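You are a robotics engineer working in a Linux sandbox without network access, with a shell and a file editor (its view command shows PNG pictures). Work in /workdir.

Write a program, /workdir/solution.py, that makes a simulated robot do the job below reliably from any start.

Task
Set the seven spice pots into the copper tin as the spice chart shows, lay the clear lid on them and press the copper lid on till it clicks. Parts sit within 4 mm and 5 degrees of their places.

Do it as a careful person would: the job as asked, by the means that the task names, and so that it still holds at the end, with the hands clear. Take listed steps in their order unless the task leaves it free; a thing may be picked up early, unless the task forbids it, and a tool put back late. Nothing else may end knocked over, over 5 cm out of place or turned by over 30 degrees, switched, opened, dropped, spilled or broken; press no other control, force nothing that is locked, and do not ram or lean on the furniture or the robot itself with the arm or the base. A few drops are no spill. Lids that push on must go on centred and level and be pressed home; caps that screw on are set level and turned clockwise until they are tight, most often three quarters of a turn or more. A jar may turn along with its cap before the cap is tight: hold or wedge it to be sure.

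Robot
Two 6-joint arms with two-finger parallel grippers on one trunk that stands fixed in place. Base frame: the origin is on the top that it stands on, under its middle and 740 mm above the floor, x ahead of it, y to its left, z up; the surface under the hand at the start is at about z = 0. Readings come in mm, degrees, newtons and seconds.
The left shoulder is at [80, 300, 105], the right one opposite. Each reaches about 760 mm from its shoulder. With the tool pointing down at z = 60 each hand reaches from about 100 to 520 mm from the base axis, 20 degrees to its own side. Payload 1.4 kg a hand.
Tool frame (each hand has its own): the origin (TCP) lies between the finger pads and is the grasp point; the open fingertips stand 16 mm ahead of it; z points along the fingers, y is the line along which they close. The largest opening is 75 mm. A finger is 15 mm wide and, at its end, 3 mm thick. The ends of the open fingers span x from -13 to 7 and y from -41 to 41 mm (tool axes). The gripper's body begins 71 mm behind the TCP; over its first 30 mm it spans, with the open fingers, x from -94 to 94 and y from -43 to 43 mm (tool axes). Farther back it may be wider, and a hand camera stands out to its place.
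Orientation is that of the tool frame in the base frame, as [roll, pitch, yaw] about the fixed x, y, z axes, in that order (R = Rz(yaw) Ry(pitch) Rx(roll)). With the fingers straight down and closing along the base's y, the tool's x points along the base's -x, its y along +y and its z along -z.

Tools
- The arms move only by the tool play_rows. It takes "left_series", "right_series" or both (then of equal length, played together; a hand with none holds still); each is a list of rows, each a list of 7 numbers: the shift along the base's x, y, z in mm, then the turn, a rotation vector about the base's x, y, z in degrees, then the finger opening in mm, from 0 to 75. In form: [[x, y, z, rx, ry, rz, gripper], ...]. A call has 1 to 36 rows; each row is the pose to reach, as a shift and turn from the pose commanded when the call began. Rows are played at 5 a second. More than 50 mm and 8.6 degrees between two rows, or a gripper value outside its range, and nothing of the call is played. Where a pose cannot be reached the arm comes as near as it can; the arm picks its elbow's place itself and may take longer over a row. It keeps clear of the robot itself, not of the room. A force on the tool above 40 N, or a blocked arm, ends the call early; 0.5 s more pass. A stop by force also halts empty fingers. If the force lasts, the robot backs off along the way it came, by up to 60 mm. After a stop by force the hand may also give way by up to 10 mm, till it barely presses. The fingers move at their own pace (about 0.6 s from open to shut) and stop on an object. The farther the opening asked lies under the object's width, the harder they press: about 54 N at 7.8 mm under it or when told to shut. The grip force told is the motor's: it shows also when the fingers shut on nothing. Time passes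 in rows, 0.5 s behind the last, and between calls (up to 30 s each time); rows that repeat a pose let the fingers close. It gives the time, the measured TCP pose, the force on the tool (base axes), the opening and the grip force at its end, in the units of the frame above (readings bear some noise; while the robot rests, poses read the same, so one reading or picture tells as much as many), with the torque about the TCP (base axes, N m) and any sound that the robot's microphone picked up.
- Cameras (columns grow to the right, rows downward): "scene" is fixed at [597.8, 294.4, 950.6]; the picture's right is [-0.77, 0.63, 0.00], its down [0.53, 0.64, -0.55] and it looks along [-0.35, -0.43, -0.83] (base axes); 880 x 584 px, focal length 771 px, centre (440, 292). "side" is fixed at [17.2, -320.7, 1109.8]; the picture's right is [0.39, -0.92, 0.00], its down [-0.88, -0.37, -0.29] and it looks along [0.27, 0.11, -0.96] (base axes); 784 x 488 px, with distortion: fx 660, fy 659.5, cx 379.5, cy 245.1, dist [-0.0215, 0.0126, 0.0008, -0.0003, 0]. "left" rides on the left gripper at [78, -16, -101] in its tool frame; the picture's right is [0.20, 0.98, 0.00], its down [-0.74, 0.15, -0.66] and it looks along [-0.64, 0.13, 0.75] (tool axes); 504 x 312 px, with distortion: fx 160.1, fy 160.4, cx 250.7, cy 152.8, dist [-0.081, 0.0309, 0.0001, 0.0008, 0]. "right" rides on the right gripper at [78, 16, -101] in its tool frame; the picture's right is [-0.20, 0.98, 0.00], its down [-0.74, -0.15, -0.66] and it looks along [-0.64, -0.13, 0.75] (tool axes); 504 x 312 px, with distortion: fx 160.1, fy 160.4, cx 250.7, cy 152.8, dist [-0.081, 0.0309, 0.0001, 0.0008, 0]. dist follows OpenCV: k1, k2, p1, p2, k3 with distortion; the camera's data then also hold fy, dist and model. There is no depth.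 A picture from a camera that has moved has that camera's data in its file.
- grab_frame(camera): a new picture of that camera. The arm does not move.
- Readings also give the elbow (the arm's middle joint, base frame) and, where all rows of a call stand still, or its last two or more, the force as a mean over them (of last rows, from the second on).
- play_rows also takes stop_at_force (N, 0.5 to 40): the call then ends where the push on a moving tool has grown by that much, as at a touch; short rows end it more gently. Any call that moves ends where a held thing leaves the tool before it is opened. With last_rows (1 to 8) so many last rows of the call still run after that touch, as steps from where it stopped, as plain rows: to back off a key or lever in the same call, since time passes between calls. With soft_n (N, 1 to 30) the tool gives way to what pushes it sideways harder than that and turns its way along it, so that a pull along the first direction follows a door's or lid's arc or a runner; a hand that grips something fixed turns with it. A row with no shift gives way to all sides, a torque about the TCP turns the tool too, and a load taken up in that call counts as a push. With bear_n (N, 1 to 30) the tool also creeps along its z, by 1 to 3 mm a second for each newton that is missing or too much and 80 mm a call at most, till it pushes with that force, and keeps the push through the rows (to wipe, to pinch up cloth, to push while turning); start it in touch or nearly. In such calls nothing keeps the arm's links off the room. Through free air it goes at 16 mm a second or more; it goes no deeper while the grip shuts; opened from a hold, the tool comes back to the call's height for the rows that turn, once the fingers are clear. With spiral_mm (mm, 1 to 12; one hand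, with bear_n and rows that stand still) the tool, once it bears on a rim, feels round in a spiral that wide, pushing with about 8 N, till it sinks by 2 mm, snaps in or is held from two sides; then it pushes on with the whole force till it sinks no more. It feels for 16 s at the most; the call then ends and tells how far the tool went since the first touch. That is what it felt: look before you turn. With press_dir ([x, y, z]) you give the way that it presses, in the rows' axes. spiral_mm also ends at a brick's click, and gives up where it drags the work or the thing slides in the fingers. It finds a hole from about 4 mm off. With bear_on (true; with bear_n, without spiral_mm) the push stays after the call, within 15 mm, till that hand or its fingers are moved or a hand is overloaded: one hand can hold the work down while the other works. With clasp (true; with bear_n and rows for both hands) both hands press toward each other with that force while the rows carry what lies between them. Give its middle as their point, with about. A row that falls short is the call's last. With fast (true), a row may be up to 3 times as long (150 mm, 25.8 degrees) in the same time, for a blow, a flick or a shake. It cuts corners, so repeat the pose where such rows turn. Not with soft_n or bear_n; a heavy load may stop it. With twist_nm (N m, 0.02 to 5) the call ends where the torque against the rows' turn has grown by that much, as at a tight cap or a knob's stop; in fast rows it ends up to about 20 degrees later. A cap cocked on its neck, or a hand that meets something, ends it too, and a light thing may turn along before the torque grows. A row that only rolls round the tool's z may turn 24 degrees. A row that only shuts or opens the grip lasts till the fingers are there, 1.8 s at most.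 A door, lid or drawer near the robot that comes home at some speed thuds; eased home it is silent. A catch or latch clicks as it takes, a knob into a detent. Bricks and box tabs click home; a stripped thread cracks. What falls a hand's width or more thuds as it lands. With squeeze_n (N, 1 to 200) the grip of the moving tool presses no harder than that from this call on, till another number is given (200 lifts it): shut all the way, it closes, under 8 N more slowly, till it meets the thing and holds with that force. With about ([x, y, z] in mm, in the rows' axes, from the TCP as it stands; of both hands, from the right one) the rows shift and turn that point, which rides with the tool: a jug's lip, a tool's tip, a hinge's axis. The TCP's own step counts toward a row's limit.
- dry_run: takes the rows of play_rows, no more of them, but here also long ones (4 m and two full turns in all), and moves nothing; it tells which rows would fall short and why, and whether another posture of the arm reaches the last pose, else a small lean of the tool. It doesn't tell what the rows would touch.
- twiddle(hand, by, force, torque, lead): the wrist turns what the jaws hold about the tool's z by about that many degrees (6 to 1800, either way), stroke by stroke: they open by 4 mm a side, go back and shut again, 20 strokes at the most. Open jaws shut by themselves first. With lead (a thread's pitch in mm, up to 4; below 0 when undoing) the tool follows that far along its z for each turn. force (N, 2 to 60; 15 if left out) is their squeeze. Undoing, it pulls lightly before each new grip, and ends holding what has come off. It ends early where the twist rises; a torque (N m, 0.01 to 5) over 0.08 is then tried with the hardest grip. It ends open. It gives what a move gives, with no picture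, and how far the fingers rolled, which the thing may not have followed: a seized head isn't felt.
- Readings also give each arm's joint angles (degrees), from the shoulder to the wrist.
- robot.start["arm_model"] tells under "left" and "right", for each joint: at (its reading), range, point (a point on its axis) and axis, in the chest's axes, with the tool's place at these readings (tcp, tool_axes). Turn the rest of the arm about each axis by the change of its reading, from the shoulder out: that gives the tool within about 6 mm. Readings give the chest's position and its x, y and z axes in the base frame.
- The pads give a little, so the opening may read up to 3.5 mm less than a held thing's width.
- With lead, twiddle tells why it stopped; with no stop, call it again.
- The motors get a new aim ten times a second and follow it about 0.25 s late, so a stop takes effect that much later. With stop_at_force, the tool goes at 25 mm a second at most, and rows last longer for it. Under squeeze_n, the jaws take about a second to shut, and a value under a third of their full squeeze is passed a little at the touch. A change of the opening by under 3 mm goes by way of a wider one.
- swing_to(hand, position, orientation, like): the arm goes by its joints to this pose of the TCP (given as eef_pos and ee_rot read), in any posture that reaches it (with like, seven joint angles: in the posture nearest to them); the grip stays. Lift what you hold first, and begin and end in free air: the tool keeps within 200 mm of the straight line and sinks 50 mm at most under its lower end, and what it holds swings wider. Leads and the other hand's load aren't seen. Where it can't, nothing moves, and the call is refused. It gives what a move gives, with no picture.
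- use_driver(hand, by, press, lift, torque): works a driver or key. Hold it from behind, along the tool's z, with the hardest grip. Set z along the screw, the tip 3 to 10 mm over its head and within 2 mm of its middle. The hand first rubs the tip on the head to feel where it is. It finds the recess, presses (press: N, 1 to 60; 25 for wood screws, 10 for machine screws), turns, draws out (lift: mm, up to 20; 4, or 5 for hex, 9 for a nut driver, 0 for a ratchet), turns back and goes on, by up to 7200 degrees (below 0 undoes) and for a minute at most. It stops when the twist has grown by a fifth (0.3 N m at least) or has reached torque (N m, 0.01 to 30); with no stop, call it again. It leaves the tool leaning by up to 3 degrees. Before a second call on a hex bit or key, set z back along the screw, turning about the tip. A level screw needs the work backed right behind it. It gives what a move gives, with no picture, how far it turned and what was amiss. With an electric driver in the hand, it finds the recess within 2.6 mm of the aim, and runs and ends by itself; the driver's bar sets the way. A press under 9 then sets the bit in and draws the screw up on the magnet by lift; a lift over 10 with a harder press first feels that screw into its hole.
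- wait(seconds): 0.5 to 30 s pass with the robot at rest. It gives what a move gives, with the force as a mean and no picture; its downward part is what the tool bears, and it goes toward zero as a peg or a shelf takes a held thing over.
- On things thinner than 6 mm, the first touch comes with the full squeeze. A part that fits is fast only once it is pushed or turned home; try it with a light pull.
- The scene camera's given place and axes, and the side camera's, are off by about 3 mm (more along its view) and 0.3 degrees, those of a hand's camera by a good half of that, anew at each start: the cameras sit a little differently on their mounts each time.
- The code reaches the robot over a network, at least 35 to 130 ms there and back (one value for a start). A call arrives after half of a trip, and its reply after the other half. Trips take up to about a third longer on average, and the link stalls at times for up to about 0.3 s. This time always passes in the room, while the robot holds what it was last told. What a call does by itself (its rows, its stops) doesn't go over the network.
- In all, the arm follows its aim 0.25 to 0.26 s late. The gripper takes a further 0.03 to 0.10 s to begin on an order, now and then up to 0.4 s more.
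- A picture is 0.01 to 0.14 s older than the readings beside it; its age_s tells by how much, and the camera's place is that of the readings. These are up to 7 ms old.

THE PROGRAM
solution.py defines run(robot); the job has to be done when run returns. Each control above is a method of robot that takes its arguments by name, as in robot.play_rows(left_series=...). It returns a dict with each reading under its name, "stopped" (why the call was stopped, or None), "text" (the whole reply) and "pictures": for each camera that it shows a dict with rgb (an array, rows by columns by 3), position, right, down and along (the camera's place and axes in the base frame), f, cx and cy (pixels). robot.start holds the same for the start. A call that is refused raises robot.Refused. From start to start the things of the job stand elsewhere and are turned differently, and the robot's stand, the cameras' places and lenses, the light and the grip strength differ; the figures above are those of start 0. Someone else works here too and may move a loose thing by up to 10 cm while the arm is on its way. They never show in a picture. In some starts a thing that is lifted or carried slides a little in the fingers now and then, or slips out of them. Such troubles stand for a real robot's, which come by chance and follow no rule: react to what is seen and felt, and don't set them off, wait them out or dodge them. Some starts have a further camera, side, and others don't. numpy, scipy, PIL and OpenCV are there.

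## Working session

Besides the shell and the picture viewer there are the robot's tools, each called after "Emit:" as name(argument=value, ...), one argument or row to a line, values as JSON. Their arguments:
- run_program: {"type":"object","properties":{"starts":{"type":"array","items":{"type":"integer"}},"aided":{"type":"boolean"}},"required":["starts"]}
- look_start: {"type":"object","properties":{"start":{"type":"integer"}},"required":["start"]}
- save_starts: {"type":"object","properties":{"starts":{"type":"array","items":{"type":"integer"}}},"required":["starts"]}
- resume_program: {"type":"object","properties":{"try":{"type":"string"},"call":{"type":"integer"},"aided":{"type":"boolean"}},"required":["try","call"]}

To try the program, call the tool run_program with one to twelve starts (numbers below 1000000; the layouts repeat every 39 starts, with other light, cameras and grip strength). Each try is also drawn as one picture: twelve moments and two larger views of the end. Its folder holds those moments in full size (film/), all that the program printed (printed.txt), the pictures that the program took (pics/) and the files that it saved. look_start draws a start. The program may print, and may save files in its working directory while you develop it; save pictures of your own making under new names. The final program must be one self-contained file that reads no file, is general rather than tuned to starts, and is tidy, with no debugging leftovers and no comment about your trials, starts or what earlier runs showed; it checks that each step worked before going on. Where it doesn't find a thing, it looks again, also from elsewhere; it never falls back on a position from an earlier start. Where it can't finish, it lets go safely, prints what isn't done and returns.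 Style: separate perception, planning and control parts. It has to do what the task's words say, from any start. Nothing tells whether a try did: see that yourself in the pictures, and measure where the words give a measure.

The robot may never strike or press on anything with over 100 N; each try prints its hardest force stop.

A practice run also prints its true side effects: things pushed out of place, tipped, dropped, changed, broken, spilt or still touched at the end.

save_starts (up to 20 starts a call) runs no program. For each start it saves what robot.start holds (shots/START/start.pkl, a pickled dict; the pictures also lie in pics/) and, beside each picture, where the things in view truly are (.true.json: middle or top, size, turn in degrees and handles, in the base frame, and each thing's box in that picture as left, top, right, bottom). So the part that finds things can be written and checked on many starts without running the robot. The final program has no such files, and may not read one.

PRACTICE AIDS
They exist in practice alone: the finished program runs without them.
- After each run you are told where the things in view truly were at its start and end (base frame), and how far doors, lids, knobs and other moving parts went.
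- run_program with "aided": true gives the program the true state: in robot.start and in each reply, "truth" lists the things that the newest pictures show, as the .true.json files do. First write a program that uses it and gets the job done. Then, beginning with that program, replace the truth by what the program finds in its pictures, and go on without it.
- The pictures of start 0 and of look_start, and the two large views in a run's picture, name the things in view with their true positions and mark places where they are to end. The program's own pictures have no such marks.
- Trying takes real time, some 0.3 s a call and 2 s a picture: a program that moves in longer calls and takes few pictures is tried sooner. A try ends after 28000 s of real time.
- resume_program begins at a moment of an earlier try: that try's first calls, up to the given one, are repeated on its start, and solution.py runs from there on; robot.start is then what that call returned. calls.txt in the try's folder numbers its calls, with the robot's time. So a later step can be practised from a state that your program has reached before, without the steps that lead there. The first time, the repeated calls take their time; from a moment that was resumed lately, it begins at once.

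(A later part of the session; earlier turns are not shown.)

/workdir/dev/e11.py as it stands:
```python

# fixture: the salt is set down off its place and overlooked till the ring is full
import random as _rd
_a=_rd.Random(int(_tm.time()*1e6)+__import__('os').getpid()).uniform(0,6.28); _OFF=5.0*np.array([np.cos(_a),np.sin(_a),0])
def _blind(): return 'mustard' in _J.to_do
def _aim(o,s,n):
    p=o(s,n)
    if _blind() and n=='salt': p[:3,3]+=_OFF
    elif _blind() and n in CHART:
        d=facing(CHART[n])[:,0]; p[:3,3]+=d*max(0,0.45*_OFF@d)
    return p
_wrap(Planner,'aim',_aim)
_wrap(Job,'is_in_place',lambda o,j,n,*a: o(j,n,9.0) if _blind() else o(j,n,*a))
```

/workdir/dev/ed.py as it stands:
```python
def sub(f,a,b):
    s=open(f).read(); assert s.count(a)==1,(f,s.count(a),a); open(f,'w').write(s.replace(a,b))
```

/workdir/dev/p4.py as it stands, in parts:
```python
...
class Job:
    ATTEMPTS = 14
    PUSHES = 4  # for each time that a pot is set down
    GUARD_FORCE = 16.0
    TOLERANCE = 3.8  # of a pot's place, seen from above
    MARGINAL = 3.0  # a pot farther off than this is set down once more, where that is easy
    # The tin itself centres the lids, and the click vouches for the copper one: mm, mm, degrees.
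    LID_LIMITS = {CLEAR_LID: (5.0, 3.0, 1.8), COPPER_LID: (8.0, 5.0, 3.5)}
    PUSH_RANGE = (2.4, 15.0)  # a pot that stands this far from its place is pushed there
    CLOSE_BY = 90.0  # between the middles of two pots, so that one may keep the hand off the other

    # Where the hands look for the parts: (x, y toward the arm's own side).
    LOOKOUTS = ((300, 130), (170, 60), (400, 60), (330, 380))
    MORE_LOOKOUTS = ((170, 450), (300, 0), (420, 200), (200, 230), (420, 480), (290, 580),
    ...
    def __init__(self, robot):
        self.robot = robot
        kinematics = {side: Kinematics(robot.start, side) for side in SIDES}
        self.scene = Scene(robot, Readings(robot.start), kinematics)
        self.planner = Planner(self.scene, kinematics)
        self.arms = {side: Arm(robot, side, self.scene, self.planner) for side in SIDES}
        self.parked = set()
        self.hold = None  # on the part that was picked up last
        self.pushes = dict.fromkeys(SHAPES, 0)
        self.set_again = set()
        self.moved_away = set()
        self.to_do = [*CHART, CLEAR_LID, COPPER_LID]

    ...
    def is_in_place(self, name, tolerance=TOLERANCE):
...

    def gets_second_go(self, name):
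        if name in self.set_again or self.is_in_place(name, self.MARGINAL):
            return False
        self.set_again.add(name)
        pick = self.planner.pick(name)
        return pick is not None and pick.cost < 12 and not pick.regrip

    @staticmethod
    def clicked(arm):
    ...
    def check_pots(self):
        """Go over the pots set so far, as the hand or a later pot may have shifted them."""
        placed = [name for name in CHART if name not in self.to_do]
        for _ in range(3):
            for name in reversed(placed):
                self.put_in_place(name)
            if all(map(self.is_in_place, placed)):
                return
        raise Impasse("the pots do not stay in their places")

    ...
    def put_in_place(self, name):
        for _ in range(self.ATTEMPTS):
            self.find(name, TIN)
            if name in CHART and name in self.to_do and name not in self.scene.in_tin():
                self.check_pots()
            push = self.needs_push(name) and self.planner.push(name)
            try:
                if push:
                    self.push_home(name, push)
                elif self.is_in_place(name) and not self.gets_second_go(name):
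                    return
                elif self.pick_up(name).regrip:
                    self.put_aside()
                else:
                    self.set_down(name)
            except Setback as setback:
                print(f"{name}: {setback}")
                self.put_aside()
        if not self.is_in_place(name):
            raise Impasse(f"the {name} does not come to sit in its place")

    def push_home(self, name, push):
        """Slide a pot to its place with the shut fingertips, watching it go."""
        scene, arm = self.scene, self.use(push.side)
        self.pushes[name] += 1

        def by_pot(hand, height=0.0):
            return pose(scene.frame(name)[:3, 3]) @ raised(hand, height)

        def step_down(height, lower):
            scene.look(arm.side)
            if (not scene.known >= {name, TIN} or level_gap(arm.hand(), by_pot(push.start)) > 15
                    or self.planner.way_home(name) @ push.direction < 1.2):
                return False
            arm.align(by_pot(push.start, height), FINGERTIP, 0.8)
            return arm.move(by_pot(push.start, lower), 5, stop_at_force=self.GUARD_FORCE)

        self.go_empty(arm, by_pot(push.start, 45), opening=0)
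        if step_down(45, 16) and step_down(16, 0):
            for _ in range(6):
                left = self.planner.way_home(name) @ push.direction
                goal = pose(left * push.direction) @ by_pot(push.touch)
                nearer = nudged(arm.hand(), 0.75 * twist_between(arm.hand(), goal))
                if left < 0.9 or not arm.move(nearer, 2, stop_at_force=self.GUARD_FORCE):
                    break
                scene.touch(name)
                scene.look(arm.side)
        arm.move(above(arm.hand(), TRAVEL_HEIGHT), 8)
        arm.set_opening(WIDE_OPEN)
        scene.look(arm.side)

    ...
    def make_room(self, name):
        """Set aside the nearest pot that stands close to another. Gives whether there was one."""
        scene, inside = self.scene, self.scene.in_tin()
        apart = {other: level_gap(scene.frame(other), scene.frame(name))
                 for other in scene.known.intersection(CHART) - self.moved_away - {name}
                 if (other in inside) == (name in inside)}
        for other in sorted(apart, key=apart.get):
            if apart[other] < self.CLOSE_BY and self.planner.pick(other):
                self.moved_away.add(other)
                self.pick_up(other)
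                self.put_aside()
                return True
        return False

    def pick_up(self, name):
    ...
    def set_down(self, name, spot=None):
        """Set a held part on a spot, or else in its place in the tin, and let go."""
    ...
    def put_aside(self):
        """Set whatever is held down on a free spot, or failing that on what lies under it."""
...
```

Emit:
run_program(
  starts=[3,9,15,18,21,27,30,38],
  aided=true,
)

```text
start 3: the program ran to its end; ended at 497 s after 403 calls; force stops 0; side effects: none; picture: runs/039_start3/film.png
truly, at the start (base frame, mm): copper spice tin middle [290.0, -100.0, 33.0], turned -90.0 degrees; salt pot middle [145.0, -243.0, 24.0], turned -75.0 degrees; turmeric pot middle [457.0, 44.0, 28.0], turned -125.0 degrees; chilli pot middle [457.0, -162.0, 28.0], turned 15.0 degrees; fennel pot middle [130.0, -122.0, 18.0], turned 166.0 degrees; mustard pot middle [142.0, -340.0, 24.0], turned -92.0 degrees; dry mango pot middle [146.0, 3.0, 25.0], turned 102.0 degrees; cumin pot middle [372.0, -250.0, 28.0], turned -90.0 degrees; clear inner lid middle [274.0, 212.0, 19.0], turned -7.0 degrees; copper window lid middle [310.0, -405.0, 32.0], turned -90.0 degrees; saffron napkin middle [596.0, 291.0, 18.0], its own corners [[677.0, 376.0, 1.0], [582.0, 344.0, 1.0], [526.0, 293.0, 1.0], [648.0, 209.0, 2.0]], 30% lying open; teak board middle [330.0, -100.0, 5.0], turned -90.0 degrees; spice chart middle [610.0, -100.0, 133.0], turned -90.0 degrees; red checked tea towel middle [409.0, -645.0, 27.0], its own corners [[535.0, -681.0, 5.0], [433.0, -644.0, 1.0], [270.0, -605.0, 3.0], [407.0, -572.0, 1.0]], 18% lying open
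truly, at the end (base frame, mm): copper spice tin middle [289.0, -104.0, 33.0], turned -90.0 degrees; salt pot middle [289.0, -104.0, 32.0], turned -135.0 degrees; turmeric pot middle [340.0, -74.0, 32.0], turned -102.0 degrees; chilli pot middle [341.0, -133.0, 32.0], turned 56.0 degrees; fennel pot middle [290.0, -163.0, 32.0], turned -99.0 degrees; mustard pot middle [239.0, -132.0, 32.0], turned 21.0 degrees; dry mango pot middle [239.0, -74.0, 32.0], turned -180.0 degrees; cumin pot middle [290.0, -46.0, 32.0], turned 103.0 degrees; clear inner lid middle [289.0, -104.0, 59.0], turned -7.0 degrees; copper window lid middle [289.0, -104.0, 69.0], turned -30.0 degrees; red checked tea towel middle [409.0, -645.0, 27.0], its own corners [[535.0, -681.0, 5.0], [433.0, -644.0, 1.0], [270.0, -605.0, 3.0], [407.0, -572.0, 1.0]], 18% lying open; saffron napkin middle [596.0, 291.0, 18.0], its own corners [[677.0, 376.0, 1.0], [582.0, 344.0, 1.0], [526.0, 293.0, 1.0], [648.0, 209.0, 2.0]], 30% lying open; teak board middle [330.0, -100.0, 5.0], turned -90.0 degrees
salt: it was hemmed in, so a neighbour is set aside for now
real 551 cpu 53

start 9: the program ran to its end; ended at 412 s after 338 calls; force stops 0; side effects: none; picture: runs/039_start9/film.png
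truly, at the start (base frame, mm): copper spice tin middle [290.0, -100.0, 33.0], turned -90.0 degrees; salt pot middle [457.0, -378.0, 28.0], turned 66.0 degrees; turmeric pot middle [372.0, 50.0, 28.0], turned -90.0 degrees; chilli pot middle [308.0, -234.0, 28.0], turned 3.0 degrees; fennel pot middle [291.0, 55.0, 28.0], turned 108.0 degrees; mustard pot middle [104.0, -77.0, 18.0], turned -87.0 degrees; dry mango pot middle [460.0, -78.0, 28.0], turned -68.0 degrees; cumin pot middle [433.0, -174.0, 28.0], turned 79.0 degrees; clear inner lid middle [268.0, 247.0, 19.0], turned 123.0 degrees; copper window lid middle [310.0, -405.0, 32.0], turned -90.0 degrees; saffron napkin middle [596.0, 291.0, 18.0], its own corners [[677.0, 376.0, 1.0], [582.0, 344.0, 1.0], [526.0, 293.0, 1.0], [648.0, 209.0, 2.0]], 30% lying open; teak board middle [330.0, -100.0, 5.0], turned -90.0 degrees; spice chart middle [619.0, -140.0, 133.0], turned -90.0 degrees; red checked tea towel middle [409.0, -645.0, 27.0], its own corners [[535.0, -681.0, 5.0], [433.0, -644.0, 1.0], [270.0, -605.0, 3.0], [407.0, -572.0, 1.0]], 18% lying open
truly, at the end (base frame, mm): copper spice tin middle [290.0, -100.0, 33.0], turned -90.0 degrees; salt pot middle [289.0, -97.0, 32.0], turned 110.0 degrees; turmeric pot middle [341.0, -71.0, 32.0], turned -36.0 degrees; chilli pot middle [341.0, -128.0, 32.0], turned 63.0 degrees; fennel pot middle [291.0, -159.0, 32.0], turned 130.0 degrees; mustard pot middle [240.0, -129.0, 32.0], turned -176.0 degrees; dry mango pot middle [239.0, -70.0, 32.0], turned -88.0 degrees; cumin pot middle [290.0, -40.0, 32.0], turned -114.0 degrees; clear inner lid middle [291.0, -101.0, 59.0], turned 75.0 degrees; copper window lid middle [290.0, -100.0, 69.0],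 turned -24.0 degrees; red checked tea towel middle [409.0, -645.0, 27.0], its own corners [[535.0, -681.0, 5.0], [433.0, -644.0, 1.0], [270.0, -605.0, 3.0], [407.0, -572.0, 1.0]], 18% lying open; saffron napkin middle [596.0, 291.0, 18.0], its own corners [[677.0, 376.0, 1.0], [582.0, 344.0, 1.0], [526.0, 293.0, 1.0], [648.0, 209.0, 2.0]], 30% lying open; teak board middle [330.0, -100.0, 5.0], turned -90.0 degrees
salt: it slipped out of the fingers
cumin: it slipped out of the fingers
real 449 cpu 31

start 15: the program ran to its end; ended at 474 s after 389 calls; force stops 0; side effects: none; picture: runs/039_start15/film.png
truly, at the start (base frame, mm): copper spice tin middle [290.0, 0.0, 33.0], turned -90.0 degrees; salt pot middle [288.0, -150.0, 28.0], turned -90.0 degrees; turmeric pot middle [444.0, 92.0, 28.0], turned -150.0 degrees; chilli pot middle [431.0, -5.0, 28.0], turned 21.0 degrees; fennel pot middle [137.0, 217.0, 23.0], turned 125.0 degrees; mustard pot middle [147.0, -141.0, 25.0], turned 117.0 degrees; dry mango pot middle [288.0, 150.0, 28.0], turned -90.0 degrees; cumin pot middle [449.0, -254.0, 28.0], turned 85.0 degrees; clear inner lid middle [342.0, 368.0, 19.0], turned -3.0 degrees; copper window lid middle [310.0, -305.0, 32.0], turned -90.0 degrees; saffron napkin middle [596.0, 391.0, 18.0], its own corners [[677.0, 476.0, 1.0], [582.0, 444.0, 1.0], [526.0, 393.0, 1.0], [648.0, 309.0, 2.0]], 30% lying open; red checked tea towel middle [409.0, -545.0, 27.0], its own corners [[535.0, -581.0, 5.0], [433.0, -544.0, 1.0], [270.0, -505.0, 3.0], [407.0, -472.0, 1.0]], 18% lying open; teak board middle [330.0, 0.0, 5.0], turned -90.0 degrees; spice chart middle [625.0, 1.0, 133.0], turned -90.0 degrees
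truly, at the end (base frame, mm): copper spice tin middle [289.0, -3.0, 33.0], turned -90.0 degrees; salt pot middle [289.0, -4.0, 32.0], turned -48.0 degrees; turmeric pot middle [340.0, 26.0, 32.0], turned 144.0 degrees; chilli pot middle [340.0, -31.0, 32.0], turned 9.0 degrees; fennel pot middle [289.0, -62.0, 32.0], turned -37.0 degrees; mustard pot middle [238.0, -32.0, 32.0], turned 160.0 degrees; dry mango pot middle [239.0, 28.0, 32.0], turned 36.0 degrees; cumin pot middle [290.0, 56.0, 32.0], turned -101.0 degrees; clear inner lid middle [289.0, -4.0, 59.0], turned -68.0 degrees; copper window lid middle [289.0, -3.0, 69.0], turned -12.0 degrees; red checked tea towel middle [409.0, -545.0, 27.0], its own corners [[535.0, -581.0, 5.0], [433.0, -544.0, 1.0], [270.0, -505.0, 3.0], [407.0, -472.0, 1.0]], 18% lying open; teak board middle [330.0, 0.0, 5.0], turned -90.0 degrees; saffron napkin middle [596.0, 391.0, 18.0], its own corners [[677.0, 476.0, 1.0], [582.0, 444.0, 1.0], [526.0, 393.0, 1.0], [648.0, 309.0, 2.0]], 30% lying open
fennel: it slipped out of the fingers
salt: it was hemmed in, so a neighbour is set aside for now
real 494 cpu 46

start 18: the program ran to its end; ended at 375 s after 319 calls; force stops 0; side effects: none; picture: runs/039_start18/film.png
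truly, at the start (base frame, mm): copper spice tin middle [290.0, 0.0, 33.0], turned -90.0 degrees; salt pot middle [133.0, -136.0, 18.0], turned 90.0 degrees; turmeric pot middle [121.0, 48.0, 18.0], turned -6.0 degrees; chilli pot middle [395.0, -148.0, 28.0], turned -84.0 degrees; fennel pot middle [152.0, 152.0, 26.0], turned -135.0 degrees; mustard pot middle [254.0, 136.0, 28.0], turned 92.0 degrees; dry mango pot middle [440.0, 141.0, 28.0], turned 27.0 degrees; cumin pot middle [459.0, 52.0, 28.0], turned 100.0 degrees; clear inner lid middle [250.0, 337.0, 19.0], turned -67.0 degrees; copper window lid middle [234.0, -322.0, 32.0], turned 97.0 degrees; saffron napkin middle [596.0, 391.0, 18.0], its own corners [[677.0, 476.0, 1.0], [582.0, 444.0, 1.0], [526.0, 393.0, 1.0], [648.0, 309.0, 2.0]], 30% lying open; red checked tea towel middle [409.0, -545.0, 27.0], its own corners [[535.0, -581.0, 5.0], [433.0, -544.0, 1.0], [270.0, -505.0, 3.0], [407.0, -472.0, 1.0]], 18% lying open; teak board middle [330.0, 0.0, 5.0], turned -90.0 degrees; spice chart middle [622.0, -3.0, 133.0], turned -90.0 degrees
truly, at the end (base frame, mm): copper spice tin middle [288.0, 1.0, 33.0], turned -90.0 degrees; salt pot middle [286.0, 2.0, 32.0], turned 85.0 degrees; turmeric pot middle [339.0, 30.0, 32.0], turned -65.0 degrees; chilli pot middle [337.0, -27.0, 32.0], turned -29.0 degrees; fennel pot middle [289.0, -58.0, 32.0], turned -162.0 degrees; mustard pot middle [237.0, -26.0, 32.0], turned -99.0 degrees; dry mango pot middle [237.0, 31.0, 32.0], turned 93.0 degrees; cumin pot middle [288.0, 59.0, 32.0], turned 22.0 degrees; clear inner lid middle [287.0, 0.0, 59.0], turned -132.0 degrees; copper window lid middle [288.0, 1.0, 69.0], turned 163.0 degrees; red checked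 tea towel middle [409.0, -545.0, 27.0], its own corners [[535.0, -581.0, 5.0], [433.0, -544.0, 1.0], [270.0, -505.0, 3.0], [407.0, -472.0, 1.0]], 18% lying open; teak board middle [330.0, 0.0, 5.0], turned -90.0 degrees; saffron napkin middle [596.0, 391.0, 18.0], its own corners [[677.0, 476.0, 1.0], [582.0, 444.0, 1.0], [526.0, 393.0, 1.0], [648.0, 309.0, 2.0]], 30% lying open
cumin: it slipped out of the fingers
real 404 cpu 27

start 21: the program ran to its end; ended at 423 s after 389 calls; force stops 0; side effects: none; picture: runs/039_start21/film.png
truly, at the start (base frame, mm): copper spice tin middle [290.0, -200.0, 33.0], turned -90.0 degrees; salt pot middle [443.0, -209.0, 28.0], turned -91.0 degrees; turmeric pot middle [459.0, -56.0, 28.0], turned -16.0 degrees; chilli pot middle [456.0, -350.0, 28.0], turned -90.0 degrees; fennel pot middle [152.0, -34.0, 26.0], turned -32.0 degrees; mustard pot middle [136.0, -168.0, 23.0], turned -107.0 degrees; dry mango pot middle [329.0, -45.0, 28.0], turned -69.0 degrees; cumin pot middle [197.0, -349.0, 28.0], turned -46.0 degrees; clear inner lid middle [315.0, 181.0, 19.0], turned 124.0 degrees; copper window lid middle [348.0, -531.0, 32.0], turned 91.0 degrees; teak board middle [330.0, -200.0, 5.0], turned -90.0 degrees; spice chart middle [627.0, -193.0, 133.0], turned -90.0 degrees; saffron napkin middle [596.0, 191.0, 18.0], its own corners [[677.0, 276.0, 1.0], [582.0, 244.0, 1.0], [526.0, 193.0, 1.0], [648.0, 109.0, 2.0]], 30% lying open
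truly, at the end (base frame, mm): copper spice tin middle [294.0, -203.0, 33.0], turned -90.0 degrees; salt pot middle [297.0, -205.0, 32.0], turned -78.0 degrees; turmeric pot middle [344.0, -174.0, 32.0], turned 80.0 degrees; chilli pot middle [345.0, -232.0, 32.0], turned -29.0 degrees; fennel pot middle [296.0, -261.0, 32.0], turned 23.0 degrees; mustard pot middle [243.0, -232.0, 32.0], turned -96.0 degrees; dry mango pot middle [244.0, -173.0, 32.0], turned -46.0 degrees; cumin pot middle [294.0, -144.0, 32.0], turned -47.0 degrees; clear inner lid middle [293.0, -204.0, 59.0], turned 58.0 degrees; copper window lid middle [294.0, -203.0, 69.0], turned 151.0 degrees; teak board middle [330.0, -200.0, 5.0], turned -90.0 degrees; saffron napkin middle [596.0, 191.0, 18.0], its own corners [[677.0, 276.0, 1.0], [582.0, 244.0, 1.0], [526.0, 193.0, 1.0], [648.0, 109.0, 2.0]], 30% lying open; red checked tea towel middle [409.0, -745.0, 27.0], its own corners [[535.0, -781.0, 5.0], [433.0, -744.0, 1.0], [270.0, -705.0, 3.0], [407.0, -672.0, 1.0]], 18% lying open; spice chart middle [627.0, -193.0, 133.0], turned -90.0 degrees
real 473 cpu 30

start 27: the program ran to its end; ended at 391 s after 348 calls; force stops 0; side effects: none; picture: runs/039_start27/film.png
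truly, at the start (base frame, mm): copper spice tin middle [406.0, -65.0, 33.0], turned -177.0 degrees; salt pot middle [253.0, 13.0, 28.0], turned 39.0 degrees; turmeric pot middle [461.0, 111.0, 28.0], turned -135.0 degrees; chilli pot middle [354.0, -242.0, 28.0], turned 52.0 degrees; fennel pot middle [146.0, 162.0, 25.0], turned 96.0 degrees; mustard pot middle [263.0, -130.0, 28.0], turned -93.0 degrees; dry mango pot middle [134.0, -48.0, 18.0], turned -171.0 degrees; cumin pot middle [207.0, -263.0, 28.0], turned -156.0 degrees; clear inner lid middle [361.0, 309.0, 19.0], turned 95.0 degrees; copper window lid middle [382.0, -416.0, 32.0], turned 90.0 degrees; saffron napkin middle [596.0, 341.0, 18.0], its own corners [[677.0, 426.0, 1.0], [582.0, 394.0, 1.0], [526.0, 343.0, 1.0], [648.0, 259.0, 2.0]], 30% lying open; teak board middle [330.0, -50.0, 5.0], turned -90.0 degrees; red checked tea towel middle [409.0, -595.0, 27.0], its own corners [[535.0, -631.0, 5.0], [433.0, -594.0, 1.0], [270.0, -555.0, 3.0], [407.0, -522.0, 1.0]], 18% lying open; spice chart middle [618.0, -33.0, 133.0], turned -90.0 degrees
truly, at the end (base frame, mm): copper spice tin middle [406.0, -65.0, 33.0], turned -177.0 degrees; salt pot middle [404.0, -69.0, 32.0], turned 18.0 degrees; turmeric pot middle [456.0, -36.0, 32.0], turned -159.0 degrees; chilli pot middle [456.0, -96.0, 32.0], turned 118.0 degrees; fennel pot middle [405.0, -124.0, 32.0], turned 91.0 degrees; mustard pot middle [354.0, -95.0, 32.0], turned -10.0 degrees; dry mango pot middle [355.0, -35.0, 32.0], turned 142.0 degrees; cumin pot middle [407.0, -7.0, 32.0], turned -24.0 degrees; clear inner lid middle [407.0, -66.0, 59.0], turned 41.0 degrees; copper window lid middle [406.0, -65.0, 69.0], turned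 -171.0 degrees; red checked tea towel middle [409.0, -595.0, 27.0], its own corners [[535.0, -631.0, 5.0], [433.0, -594.0, 1.0], [270.0, -555.0, 3.0], [407.0, -522.0, 1.0]], 18% lying open; saffron napkin middle [596.0, 341.0, 18.0], its own corners [[677.0, 426.0, 1.0], [582.0, 394.0, 1.0], [526.0, 343.0, 1.0], [648.0, 259.0, 2.0]], 30% lying open; teak board middle [330.0, -50.0, 5.0], turned -90.0 degrees
copper lid: it slipped out of the fingers
real 429 cpu 29

start 30: the program ran to its end; ended at 465 s after 377 calls; force stops 0; side effects: none; picture: runs/039_start30/film.png
truly, at the start (base frame, mm): copper spice tin middle [290.0, 0.0, 33.0], turned -90.0 degrees; salt pot middle [340.0, -152.0, 28.0], turned 145.0 degrees; turmeric pot middle [369.0, 173.0, 28.0], turned -168.0 degrees; chilli pot middle [427.0, -31.0, 28.0], turned -179.0 degrees; fennel pot middle [131.0, 12.0, 18.0], turned 125.0 degrees; mustard pot middle [120.0, -116.0, 18.0], turned -150.0 degrees; dry mango pot middle [446.0, 57.0, 28.0], turned -141.0 degrees; cumin pot middle [164.0, -225.0, 28.0], turned -166.0 degrees; clear inner lid middle [286.0, 346.0, 19.0], turned 101.0 degrees; copper window lid middle [352.0, -316.0, 32.0], turned -92.0 degrees; saffron napkin middle [596.0, 391.0, 18.0], its own corners [[677.0, 476.0, 1.0], [582.0, 444.0, 1.0], [526.0, 393.0, 1.0], [648.0, 309.0, 2.0]], 30% lying open; red checked tea towel middle [409.0, -545.0, 27.0], its own corners [[535.0, -581.0, 5.0], [433.0, -544.0, 1.0], [270.0, -505.0, 3.0], [407.0, -472.0, 1.0]], 18% lying open; spice chart middle [616.0, -83.0, 133.0], turned -89.0 degrees; teak board middle [330.0, 0.0, 5.0], turned -90.0 degrees
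truly, at the end (base frame, mm): copper spice tin middle [292.0, -1.0, 33.0], turned -90.0 degrees; salt pot middle [293.0, -1.0, 32.0], turned -166.0 degrees; turmeric pot middle [343.0, 28.0, 32.0], turned 175.0 degrees; chilli pot middle [342.0, -31.0, 32.0], turned -152.0 degrees; fennel pot middle [292.0, -60.0, 32.0], turned 46.0 degrees; mustard pot middle [241.0, -30.0, 32.0], turned 164.0 degrees; dry mango pot middle [240.0, 29.0, 32.0], turned -69.0 degrees; cumin pot middle [292.0, 57.0, 32.0], turned -64.0 degrees; clear inner lid middle [292.0, -2.0, 59.0], turned 42.0 degrees; copper window lid middle [292.0, -1.0, 69.0], turned -7.0 degrees; red checked tea towel middle [409.0, -545.0, 27.0], its own corners [[535.0, -581.0, 5.0], [433.0, -544.0, 1.0], [270.0, -505.0, 3.0], [407.0, -472.0, 1.0]], 18% lying open; teak board middle [330.0, 0.0, 5.0], turned -90.0 degrees; saffron napkin middle [596.0, 391.0, 18.0], its own corners [[677.0, 476.0, 1.0], [582.0, 444.0, 1.0], [526.0, 393.0, 1.0], [648.0, 309.0, 2.0]], 30% lying open
mustard: it slipped out of the fingers
salt: it was hemmed in, so a neighbour is set aside for now
real 497 cpu 44

start 38: the program ran to its end; ended at 385 s after 307 calls; force stops 0; side effects: none; picture: runs/039_start38/film.png
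truly, at the start (base frame, mm): copper spice tin middle [290.0, 100.0, 33.0], turned -90.0 degrees; salt pot middle [465.0, -26.0, 28.0], turned -104.0 degrees; turmeric pot middle [132.0, 67.0, 18.0], turned 41.0 degrees; chilli pot middle [448.0, 122.0, 28.0], turned 54.0 degrees; fennel pot middle [123.0, 195.0, 18.0], turned 175.0 degrees; mustard pot middle [285.0, -55.0, 28.0], turned 74.0 degrees; dry mango pot middle [399.0, 251.0, 28.0], turned -56.0 degrees; cumin pot middle [146.0, -135.0, 24.0], turned -128.0 degrees; clear inner lid middle [235.0, 430.0, 19.0], turned 69.0 degrees; copper window lid middle [310.0, -205.0, 32.0], turned -90.0 degrees; red checked tea towel middle [409.0, -445.0, 27.0], its own corners [[535.0, -481.0, 5.0], [433.0, -444.0, 1.0], [270.0, -405.0, 3.0], [407.0, -372.0, 1.0]], 18% lying open; teak board middle [330.0, 100.0, 5.0], turned -90.0 degrees; saffron napkin middle [596.0, 491.0, 18.0], its own corners [[677.0, 576.0, 1.0], [582.0, 544.0, 1.0], [526.0, 493.0, 1.0], [648.0, 409.0, 2.0]], 30% lying open; spice chart middle [624.0, 96.0, 133.0], turned -90.0 degrees
truly, at the end (base frame, mm): copper spice tin middle [287.0, 98.0, 33.0], turned -90.0 degrees; salt pot middle [284.0, 96.0, 32.0], turned -80.0 degrees; turmeric pot middle [339.0, 127.0, 32.0], turned 77.0 degrees; chilli pot middle [338.0, 68.0, 32.0], turned 132.0 degrees; fennel pot middle [286.0, 39.0, 32.0], turned 145.0 degrees; mustard pot middle [236.0, 69.0, 32.0], turned 141.0 degrees; dry mango pot middle [237.0, 129.0, 32.0], turned 40.0 degrees; cumin pot middle [289.0, 157.0, 32.0], turned -70.0 degrees; clear inner lid middle [287.0, 97.0, 59.0], turned -10.0 degrees; copper window lid middle [287.0, 98.0, 69.0], turned -12.0 degrees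; red checked tea towel middle [409.0, -445.0, 27.0], its own corners [[535.0, -481.0, 5.0], [433.0, -444.0, 1.0], [270.0, -405.0, 3.0], [407.0, -372.0, 1.0]], 18% lying open; teak board middle [330.0, 100.0, 5.0], turned -90.0 degrees; saffron napkin middle [596.0, 491.0, 18.0], its own corners [[677.0, 576.0, 1.0], [582.0, 544.0, 1.0], [526.0, 493.0, 1.0], [648.0, 409.0, 2.0]], 30% lying open
real 409 cpu 28
```

```bash
cd /workdir/runs && for s in 3 9 15 18 21 27 30 38; do echo "== $s"; awk '/LETGO mustard/{f=1} f' 039_start$s/log.txt | grep -E "^(LETGO|PUSH|PLAN|SETBACK|END)" | cut -c1-175; done
```

```text
== 3
LETGO mustard sal[-2.4 -2.7  0.5] fen[ 0.7 -1.   0.1] chi[ 1.4  0.1 -0.1] tur[ 0.6  1.1 -0. ] cum[ 0.4 -0.3  0.2] dry[0.4 0.7 0.2] tin [ 288.8 -100.    55.9]
PLAN mustard [ 264.3 -256.7   45.9   -0.     0. ] right 55.6 cost 0.9 lean 20 open 75 q [ 18. -11. 130.  63. 110.  96.] 
LETGO mustard sal[-1.8 -3.1  0.5] fen[ 1.2 -1.2  0.1] chi[ 2.3 -0.3 -0. ] tur[ 1.2  1.2 -0. ] cum[ 0.9 -0.4  0.2] dry[1.1 1.3 0.3] mus[-0.   0.1  0.1] tin [ 288.1 -100.    55.
PLAN none salt
PLAN none salt
PLAN none salt
PLAN mustard [ 236.8 -129.7   50.1    0.    -0. ] right 55.6 cost 4.6 lean 20 open 63 q [ 45. -14. 133.  43.  95.  14.] 
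PLAN mustard [ 236.8 -129.7   50.1    0.    -0. ] right 55.6 cost 4.6 lean 20 open 63 q [ 45. -14. 133.  43.  95.  14.] 
LETGO mustard sal[-1.9 -2.9  0.6] fen[ 1.1 -1.3  0.1] chi[ 1.6 -0.4  0.1] tur[ 1.2  0.9 -0. ] cum[ 1.  -0.5  0.1] dry[0.7 0.9 0.4] tin [ 288.2 -100.3   55.8]
SETBACK it was hemmed in, so a neighbour is set aside for now
PUSH salt right dir [0.6 0.8] est [-1.9 -2.9] true [-2. -3.] => est [-0.3 -0.3] true [0. 0.]
PLAN mustard [ 264.1 -255.3   46.2   -0.     0.1] right 55.6 cost 1.6 lean 28 open 75 q [ 26. -10. 130.  64. 118.  99.] 
LETGO mustard sal[ 0.  -0.3  0.3] fen[ 1.4 -1.3 -0. ] chi[ 1.9 -0.3 -0.1] tur[ 1.4  1.1 -0.2] cum[ 1.4  0.1 -0.3] dry[0.6 1.  0.1] mus[1.  0.4 0. ] tin [ 287.9 -100.3   55.9]
PLAN clear lid [272.6 216.1  13.9   0.   -0.1] left 22.0 cost 0.2 lean 20 open 42 q [  17.   -4.  128.   60.   71. -104.] 
LETGO clear lid cle[0.4 0.8 1.3] sal[0.2 0.  0.2] fen[ 1.4 -1.2 -0.1] chi[ 2.1 -0.1 -0.2] tur[ 1.6  0.9 -0.2] cum[ 1.  -0.1 -0.1] dry[0.3 1.  0.1] mus[0.7 0.5 0.2] tin [ 288.1
PLAN copper lid [ 308.6 -402.9   35.5    0.1    0.1] right 22.0 cost 0.0 lean 10 open 42 q [-25.   1. 118.  62. 100. 101.] 
LETGO copper lid cop[ 0.5  1.2 -0.6] cle[0.3 0.7 1.2] sal[-0.1 -0.1  0.2] fen[ 1.4 -1.1 -0.1] chi[ 2.1 -0.1 -0.1] tur[ 1.7  1.2 -0.2] cum[ 1.2  0.1 -0.1] dry[0.4 1.2 0.1] mus[
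END cop[ 0.5  1.2 -0.6] cle[0.3 0.7 1.2] sal[-0.1 -0.1  0.2] fen[ 1.4 -1.1 -0.1] chi[ 2.1 -0.1 -0.1] tur[ 1.7  1.2 -0.2] cum[ 1.2  0.1 -0.1] dry[0.4 1.2 0.1] mus[0.6 0.3 0.1]
== 9
LETGO mustard sal[-0.4  2.9  0.2] fen[ 1.1 -1.2  0.1] chi[ 1.7 -0.2  0. ] tur[ 2.2  0.  -0.3] cum[ 0.3  1.2 -0.1] dry[-0.5  0.9  0.1] mus[ 0.9 -0.1  0.1] tin [ 285.8 -100.5   
PLAN none salt
PLAN clear lid [264.8 247.   14.1  -0.   -0.2] left 22.0 cost 0.1 lean 10 open 42 q [ 15. -10. 134.  46.  90.  -3.] 
LETGO clear lid cle[0.2 0.  1.3] sal[-0.1  2.6  0.2] fen[ 0.4 -1.5  0.1] chi[ 1.6 -0.1 -0. ] tur[ 1.9 -0.3 -0.3] cum[ 0.7  1.6 -0.3] dry[-0.8  0.8  0.2] mus[ 0.1 -0.5  0.3] ti
PLAN copper lid [ 304.6 -406.    35.9    0.1    0.1] right 22.0 cost 0.0 lean 10 open 42 q [-26.   1. 119.  62. 100. 100.] 
LETGO copper lid cop[ 0.2  0.5 -0.9] cle[ 0.3 -0.1  1.4] sal[-0.7  2.6  0.2] fen[ 0.6 -1.6  0.1] chi[ 1.4  0.  -0. ] tur[ 1.8 -0.3 -0.3] cum[ 0.6  1.5 -0.2] dry[-0.7  0.8  0.2
END cop[ 0.2  0.5 -0.9] cle[ 0.3 -0.1  1.4] sal[-0.7  2.6  0.2] fen[ 0.6 -1.6  0.1] chi[ 1.4  0.  -0. ] tur[ 1.8 -0.3 -0.3] cum[ 0.6  1.5 -0.2] dry[-0.7  0.8  0.2] mus[ 0.3 -0
== 15
LETGO mustard sal[-0.9 -4.2  0.4] fen[ 1.7 -1.3 -0. ] chi[ 1.7  0.4 -0.1] tur[ 1.3  0.7 -0.1] cum[1.9 0.7 0. ] dry[0.5 2.2 0.2] mus[-0.1  0.2  0.1] tin [289.5  -2.3  55.9]
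PLAN none salt
PLAN none salt
PLAN none salt
PLAN fennel [291.3 -62.1  49.9  -0.    0. ] right 55.6 cost 5.0 lean 20 open 63 q [ 43.   8. 112.  47.  76. -45.] 
PLAN fennel [291.3 -62.1  49.9  -0.    0. ] right 55.6 cost 5.0 lean 20 open 63 q [ 43.   8. 112.  47.  76. -45.] 
SETBACK it slipped out of the fingers
SETBACK it was hemmed in, so a neighbour is set aside for now
PUSH salt right dir [0.4 0.9] est [-1.7 -4.3] true [-1. -4.] => est [-0.8 -0.5] true [ 0. -1.]
PLAN fennel [ 263.3 -143.3   46.    -0.     0. ] right 55.6 cost 1.5 lean 28 open 75 q [ 48. -10. 130.  47. 115.  63.] 
LETGO fennel sal[-0.7  0.3  0.5] fen[-0.2 -0.2  0.1] chi[ 0.6  1.3 -0.1] tur[ 0.3  1.2 -0.1] cum[ 1.   1.7 -0.1] dry[-0.8  2.6  0.3] mus[-1.4  0.6  0.3] tin [290.4  -3.   55.9
PLAN clear lid [341.1 367.9  13.9  -0.   -0.1] left 22.0 cost 0.0 lean 10 open 42 q [-11.   7. 117.  49.  83. -47.] 
LETGO clear lid cle[-0.2  1.2  1.8] sal[-0.7  0.5  0.5] fen[-0.3 -0.9  0.2] chi[ 0.6  1.3 -0. ] tur[ 0.4  1.2 -0.1] cum[ 0.6  1.8 -0.1] dry[-1.1  2.7  0.3] mus[-1.6  0.8  0.3]
PLAN copper lid [ 311.  -305.8   35.9    0.2   -0. ] right 22.0 cost 0.0 lean 10 open 42 q [ -4.  -3. 122.  61. 100.  92.] 
LETGO copper lid cop[-0.7  1.3 -0.9] cle[-0.4  0.8  1.3] sal[-1.   0.2  0.5] fen[-0.6 -0.8  0.2] chi[ 0.3  1.4 -0. ] tur[ 0.3  1.4 -0.1] cum[ 0.8  1.9 -0. ] dry[-0.8  2.7  0.4
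END cop[-0.7  1.3 -0.9] cle[-0.4  0.8  1.3] sal[-1.   0.2  0.5] fen[-0.6 -0.8  0.2] chi[ 0.3  1.4 -0. ] tur[ 0.3  1.4 -0.1] cum[ 0.8  1.9 -0. ] dry[-0.8  2.7  0.4] mus[-1.5  0
== 18
LETGO mustard sal[-3.5 -1.   0.9] fen[ 1.3 -1.   0.5] chi[-0.5  0.7  0.4] tur[ 1.8 -0.7  0.5] cum[0.4 0.5 0.5] dry[0.5 1.9 0.6] mus[-0.   1.6  0.7] tin [287.1   2.2  55.4]
PLAN clear lid [248.7 338.6  13.9  -0.   -0.1] left 22.0 cost 0.0 lean 10 open 42 q [ -9. -14. 137.  49.  84. -39.] 
LETGO clear lid cle[-0.3  0.2  2. ] sal[-1.3  0.1  0.7] fen[ 1.  -1.4  0.4] chi[-0.4  0.2  0.4] tur[ 1.9 -0.7  0.5] cum[0.4 0.3 0.5] dry[-0.6  1.3  0.7] mus[-0.5  1.3  0.6] ti
PLAN copper lid [ 231.9 -319.8   36.1    0.1   -0. ] right 22.0 cost 0.0 lean 10 open 42 q [-11. -21. 136.  63. 100.  79.] 
LETGO copper lid cop[-0.6  0.5 -0.3] cle[-0.5 -0.3  1.6] sal[-1.1 -0.2  0.7] fen[ 0.9 -1.7  0.4] chi[-0.5  0.5  0.4] tur[ 1.6 -0.7  0.4] cum[0.2 0.5 0.5] dry[-0.7  1.5  0.7] m
END cop[-0.6  0.5 -0.3] cle[-0.5 -0.3  1.6] sal[-1.1 -0.2  0.7] fen[ 0.9 -1.7  0.4] chi[-0.5  0.5  0.4] tur[ 1.6 -0.7  0.4] cum[0.2 0.5 0.5] dry[-0.7  1.5  0.7] mus[-0.5  1.1 
== 21
LETGO mustard sal[ 3.3 -1.6 -0. ] fen[ 2.  -0.9 -0.2] chi[ 1.6 -0.5 -0.4] tur[ 0.1  0.7 -0.3] cum[ 0.7  1.5 -0.1] dry[ 0.7  3.2 -0. ] mus[ 0.3  0.4 -0.2] tin [ 292.  -199.2   
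PUSH dry mango right dir [-0.2 -1. ] est [0.1 3.2] true [0.4 2.9] => est [0.1 0.3] true [0.4 0.9]
PUSH fennel right dir [-0.9  0.3] est [ 1.9 -2. ] true [ 2.  -0.8] => est [ 1.4 -0.2] true [2.  0.2]
PLAN clear lid [312.3 185.8  14.2   0.   -0.1] left 22.0 cost 2.5 lean 10 open 42 q [  27.    4.  120.   58.   80. -105.] via
LETGO clear lid sal[ 2.3 -1.2 -0. ] fen[ 1.3 -0.2 -0.3] chi[ 0.8 -0.  -0.3] tur[-0.5  1.  -0.2] cum[-0.3  1.7 -0.3] dry[-1.3  1.1  0.4] mus[-1.4  0.7 -0.1] tin [ 293.  -199.4 
PLAN clear lid [265.5  73.2  15.   -0.   -0.2] right 22.0 cost 0.0 lean 0 open 42 q [55. 34. 80. 65. 90. 97.] 
LETGO clear lid cle[-0.9  0.8  1.7] sal[ 2.5 -1.6  0.2] fen[ 1.4 -0.6 -0.1] chi[ 1.4 -0.6 -0.2] tur[ 0.1  0.8 -0.1] cum[ 0.1  1.7 -0.2] dry[-1.   1.2  0.5] mus[-1.2  0.2  0.1]
PLAN copper lid [ 346.  -528.1   35.8    0.     0.1] right 22.0 cost 0.0 lean 10 open 42 q [-41.  22.  93.  63. 100.  79.] 
LETGO copper lid cop[-0.2  1.1 -0.3] cle[-1.2  0.8  1.5] sal[ 2.5 -2.   0.2] fen[ 1.3 -0.4 -0.1] chi[ 0.5 -0.2 -0.2] tur[-0.2  1.  -0.1] cum[ 0.2  1.7 -0.1] dry[-0.9  1.3  0.4
END cop[-0.2  1.1 -0.3] cle[-1.2  0.8  1.5] sal[ 2.5 -2.   0.2] fen[ 1.3 -0.4 -0.1] chi[ 0.5 -0.2 -0.2] tur[-0.2  1.  -0.1] cum[ 0.2  1.7 -0.1] dry[-0.9  1.3  0.4] mus[-1.1  0
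== 27
LETGO mustard sal[-1.5 -3.3  0.4] fen[-0.7 -1.   0.1] chi[ 1.1 -1.5 -0. ] tur[0.8 0.5 0. ] cum[1.6 0.6 0.3] dry[0.  2.2 0.3] mus[-0.8  0.   0.3] tin [403.3 -69.2  55.7]
PLAN none salt
PLAN clear lid [359.6 305.4  13.9  -0.   -0.1] left 22.0 cost 0.2 lean 20 open 42 q [ -1.   0. 125.  34.  92.   5.] 
LETGO clear lid cle[0.2 0.2 1.1] sal[-1.4 -3.4  0.3] fen[-0.7 -1.4  0. ] chi[ 0.6 -1.5 -0. ] tur[0.4 0.5 0. ] cum[1.2 0.7 0.3] dry[-0.3  2.1  0.4] mus[-1.4 -0.4  0.4] tin [403
PLAN copper lid [ 378.3 -421.    36.     0.     0. ] right 22.0 cost 0.0 lean 10 open 42 q [-23.  16. 100.  63. 100.  91.] 
SETBACK it slipped out of the fingers
PLAN copper lid [ 380.2 -421.9   36.5    0.     0. ] right 22.0 cost 0.0 lean 10 open 42 q [-23.  17. 100.  63. 100.  91.] 
LETGO copper lid cop[-0.3  0.6 -0.5] cle[0.1 0.2 1.3] sal[-1.2 -3.6  0.3] fen[-1.  -1.3  0. ] chi[ 0.4 -1.7  0. ] tur[0.4 0.4 0. ] cum[1.4 0.8 0.3] dry[-0.3  2.3  0.4] mus[-1.
END cop[-0.3  0.6 -0.5] cle[0.1 0.2 1.3] sal[-1.2 -3.6  0.3] fen[-1.  -1.3  0. ] chi[ 0.4 -1.7  0. ] tur[0.4 0.4 0. ] cum[1.4 0.8 0.3] dry[-0.3  2.3  0.4] mus[-1.5 -0.4  0.4]
== 30
LETGO mustard sal[ 3.9 -0.6  0.5] fen[ 0.2 -1.2  0.3] chi[ 0.5 -1.2  0.1] tur[1.7 0.4 0.2] cum[ 0.5 -0.1  0.2] dry[-0.8  0.9  0.3] mus[ 0.4 -0.2  0.3] tin [294.    0.6  55.7]
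PLAN none salt
PLAN none salt
PLAN none salt
PLAN chilli [345.4 -29.9  49.7  -0.    0. ] right 55.6 cost 7.1 lean 10 open 63 q [ 41.  28.  84.  65. 100.  71.] 
PLAN chilli [345.4 -29.9  49.7  -0.    0. ] right 55.6 cost 7.1 lean 10 open 63 q [ 41.  28.  84.  65. 100.  71.] 
LETGO chilli sal[ 3.7 -0.4  0.3] fen[-0.  -1.5  0. ] tur[ 2.1  0.6 -0. ] cum[ 0.3  0.1 -0.1] dry[-1.1  1.1  0.1] mus[-0.7 -0.5  0.3] tin [294.4   0.5  55.9]
SETBACK it was hemmed in, so a neighbour is set aside for now
PUSH salt right dir [-1.   0.1] est [ 3.7 -0.4] true [3. 0.] => est [ 0.7 -0.4] true [1. 0.]
PLAN chilli [ 320.  -147.4   45.9    0.     0.1] right 55.6 cost 2.9 lean 10 open 75 q [ 27.   8. 111.  63. 100. 106.] 
LETGO chilli sal[ 0.9 -0.3  0.1] fen[-0.1 -1.6 -0.2] chi[ 0.3 -0.7 -0. ] tur[ 1.9  0.9 -0.2] cum[ 0.4  0.7 -0.2] dry[-1.3  0.9  0.1] mus[-0.8 -0.6  0.1] tin [294.    0.5  56. 
PLAN clear lid [288.5 348.7  13.9  -0.   -0.1] left 22.0 cost 0.0 lean 10 open 42 q [-10.  -5. 129.  48.  83. -45.] 
LETGO clear lid cle[0.1 0.6 1.5] sal[ 1. -0.  0.] fen[-0.2 -1.6 -0.2] chi[ 0.4 -0.4 -0. ] tur[ 1.9  0.6 -0.2] cum[ 0.1  0.3 -0.1] dry[-1.8  0.9  0.1] mus[-0.8 -0.2 -0. ] tin [
PLAN copper lid [ 353.8 -315.2   35.7    0.    -0. ] right 22.0 cost 0.0 lean 10 open 42 q [ -6.   7. 112.  62. 100.  96.] 
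LETGO copper lid cop[-0.8  0.7 -0.7] cle[-0.2  0.1  1. ] sal[ 1.1 -0.4  0. ] fen[-0.4 -1.5 -0.2] chi[ 0.1 -0.5  0. ] tur[ 1.5  0.5 -0.2] cum[-0.   0.3 -0.1] dry[-1.8  1.   0.2
END cop[-0.8  0.7 -0.7] cle[-0.2  0.1  1. ] sal[ 1.1 -0.4  0. ] fen[-0.4 -1.5 -0.2] chi[ 0.1 -0.5  0. ] tur[ 1.5  0.5 -0.2] cum[-0.   0.3 -0.1] dry[-1.8  1.   0.2] mus[-0.8 -0
== 38
LETGO mustard sal[-1.4 -1.5  0.3] fen[-0.  -1.5 -0.1] chi[ 2.5 -0.1 -0.1] tur[ 3.3  0.6 -0.1] cum[ 2.7  1.3 -0.1] dry[1. 2. 0.] mus[-0.1 -0.1  0.1] tin [290.7 101.3  56. ]
PLAN none salt
PLAN clear lid [235.8 432.1  14.   -0.   -0. ] left 22.0 cost 0.0 lean 10 open 42 q [-34.  -8. 132.  52.  81. -69.] 
LETGO clear lid cle[0.4 0.3 1.4] sal[-2.5 -1.8  0.5] fen[-1.  -1.3 -0. ] chi[ 1.2 -0.9  0.1] tur[ 2.2 -0.4  0. ] cum[1.5 0.7 0. ] dry[-0.5  1.6  0.1] mus[-0.9 -0.  -0.1] tin [
PLAN copper lid [ 314.2 -202.9   35.9    0.     0. ] right 22.0 cost 0.2 lean 20 open 42 q [ 25.   1. 118.  59. 110.  85.] 
LETGO copper lid cop[-0.1  0.2 -1.2] cle[0.2 0.2 0.7] sal[-2.  -1.5  0.6] fen[-1.1 -1.5 -0.1] chi[ 0.3 -0.5  0.1] tur[ 2.  -0.3  0. ] cum[1.5 0.7 0.1] dry[-0.3  1.6  0.2] mus[
END cop[-0.1  0.2 -1.2] cle[0.2 0.2 0.7] sal[-2.  -1.5  0.6] fen[-1.1 -1.5 -0.1] chi[ 0.3 -0.5  0.1] tur[ 2.  -0.3  0. ] cum[1.5 0.7 0.1] dry[-0.3  1.6  0.2] mus[-0.8 -0.4 -0.
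```

```bash
cd /workdir/dev && python3 - <<'E'
from ed import sub
sub('p4.py','''    def gets_second_go(self, name):
        if name in self.set_again or self.is_in_place(name, self.MARGINAL):
            return False
        self.set_again.add(name)
        pick = self.planner.pick(name)
        return pick is not None and pick.cost < 12 and not pick.regrip

''','')
sub('p4.py','''                elif self.is_in_place(name) and not self.gets_second_go(name):
                    return
                elif self.pick_up(name).regrip:
                    self.put_aside()
                else:
                    self.set_down(name)
''','''                elif not self.is_in_place(name):
                    self.carry_home(name)
                elif not self.improve(name):
                    return
''')
sub('p4.py','''    def push_home(self, name, push):
''','''    def carry_home(self, name):
        """Carry a part to its place, or to a spot from which another grip gets it there."""
        if self.pick_up(name).regrip:
            self.put_aside()
        else:
            self.set_down(name)

    def improve(self, name):
        """Give a pot that only just sits in its place one more go. Gives whether it got one."""
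        if name in self.improved or self.is_in_place(name, self.MARGINAL):
            return False
        self.improved.add(name)
        pick = self.planner.pick(name)
        if pick is None:
            return self.make_room(name)
        easy = pick.cost < 12 and not pick.regrip
        if easy:
            self.carry_home(name)
        return easy

    def push_home(self, name, push):
''')
sub('p4.py','self.set_again = set()','self.improved = set()')
sub('p4.py','MARGINAL = 3.0  # a pot farther off than this is set down once more, where that is easy','MARGINAL = 3.0  # a pot farther off than this gets one more go')
sub('p4.py','''                self.moved_away.add(other)
''','''                self.moved_away.add(other)
                self.pushes[name] = 0
''')
sub('p4.py','''        for _ in range(3):
            for name in reversed(placed):''','''        for _ in range(5):
            for name in reversed(placed):''')
E
awk 'length>100' p?.py; grep -n "set_again\|gets_second_go" p?.py tail.py; python3 -m pyflakes <(cat p0.py p1.py p2.py p3.py p4.py) 2>&1 | head; ./build.sh 700 e11.py
```

```text
python3.13: No module named pyflakes
```

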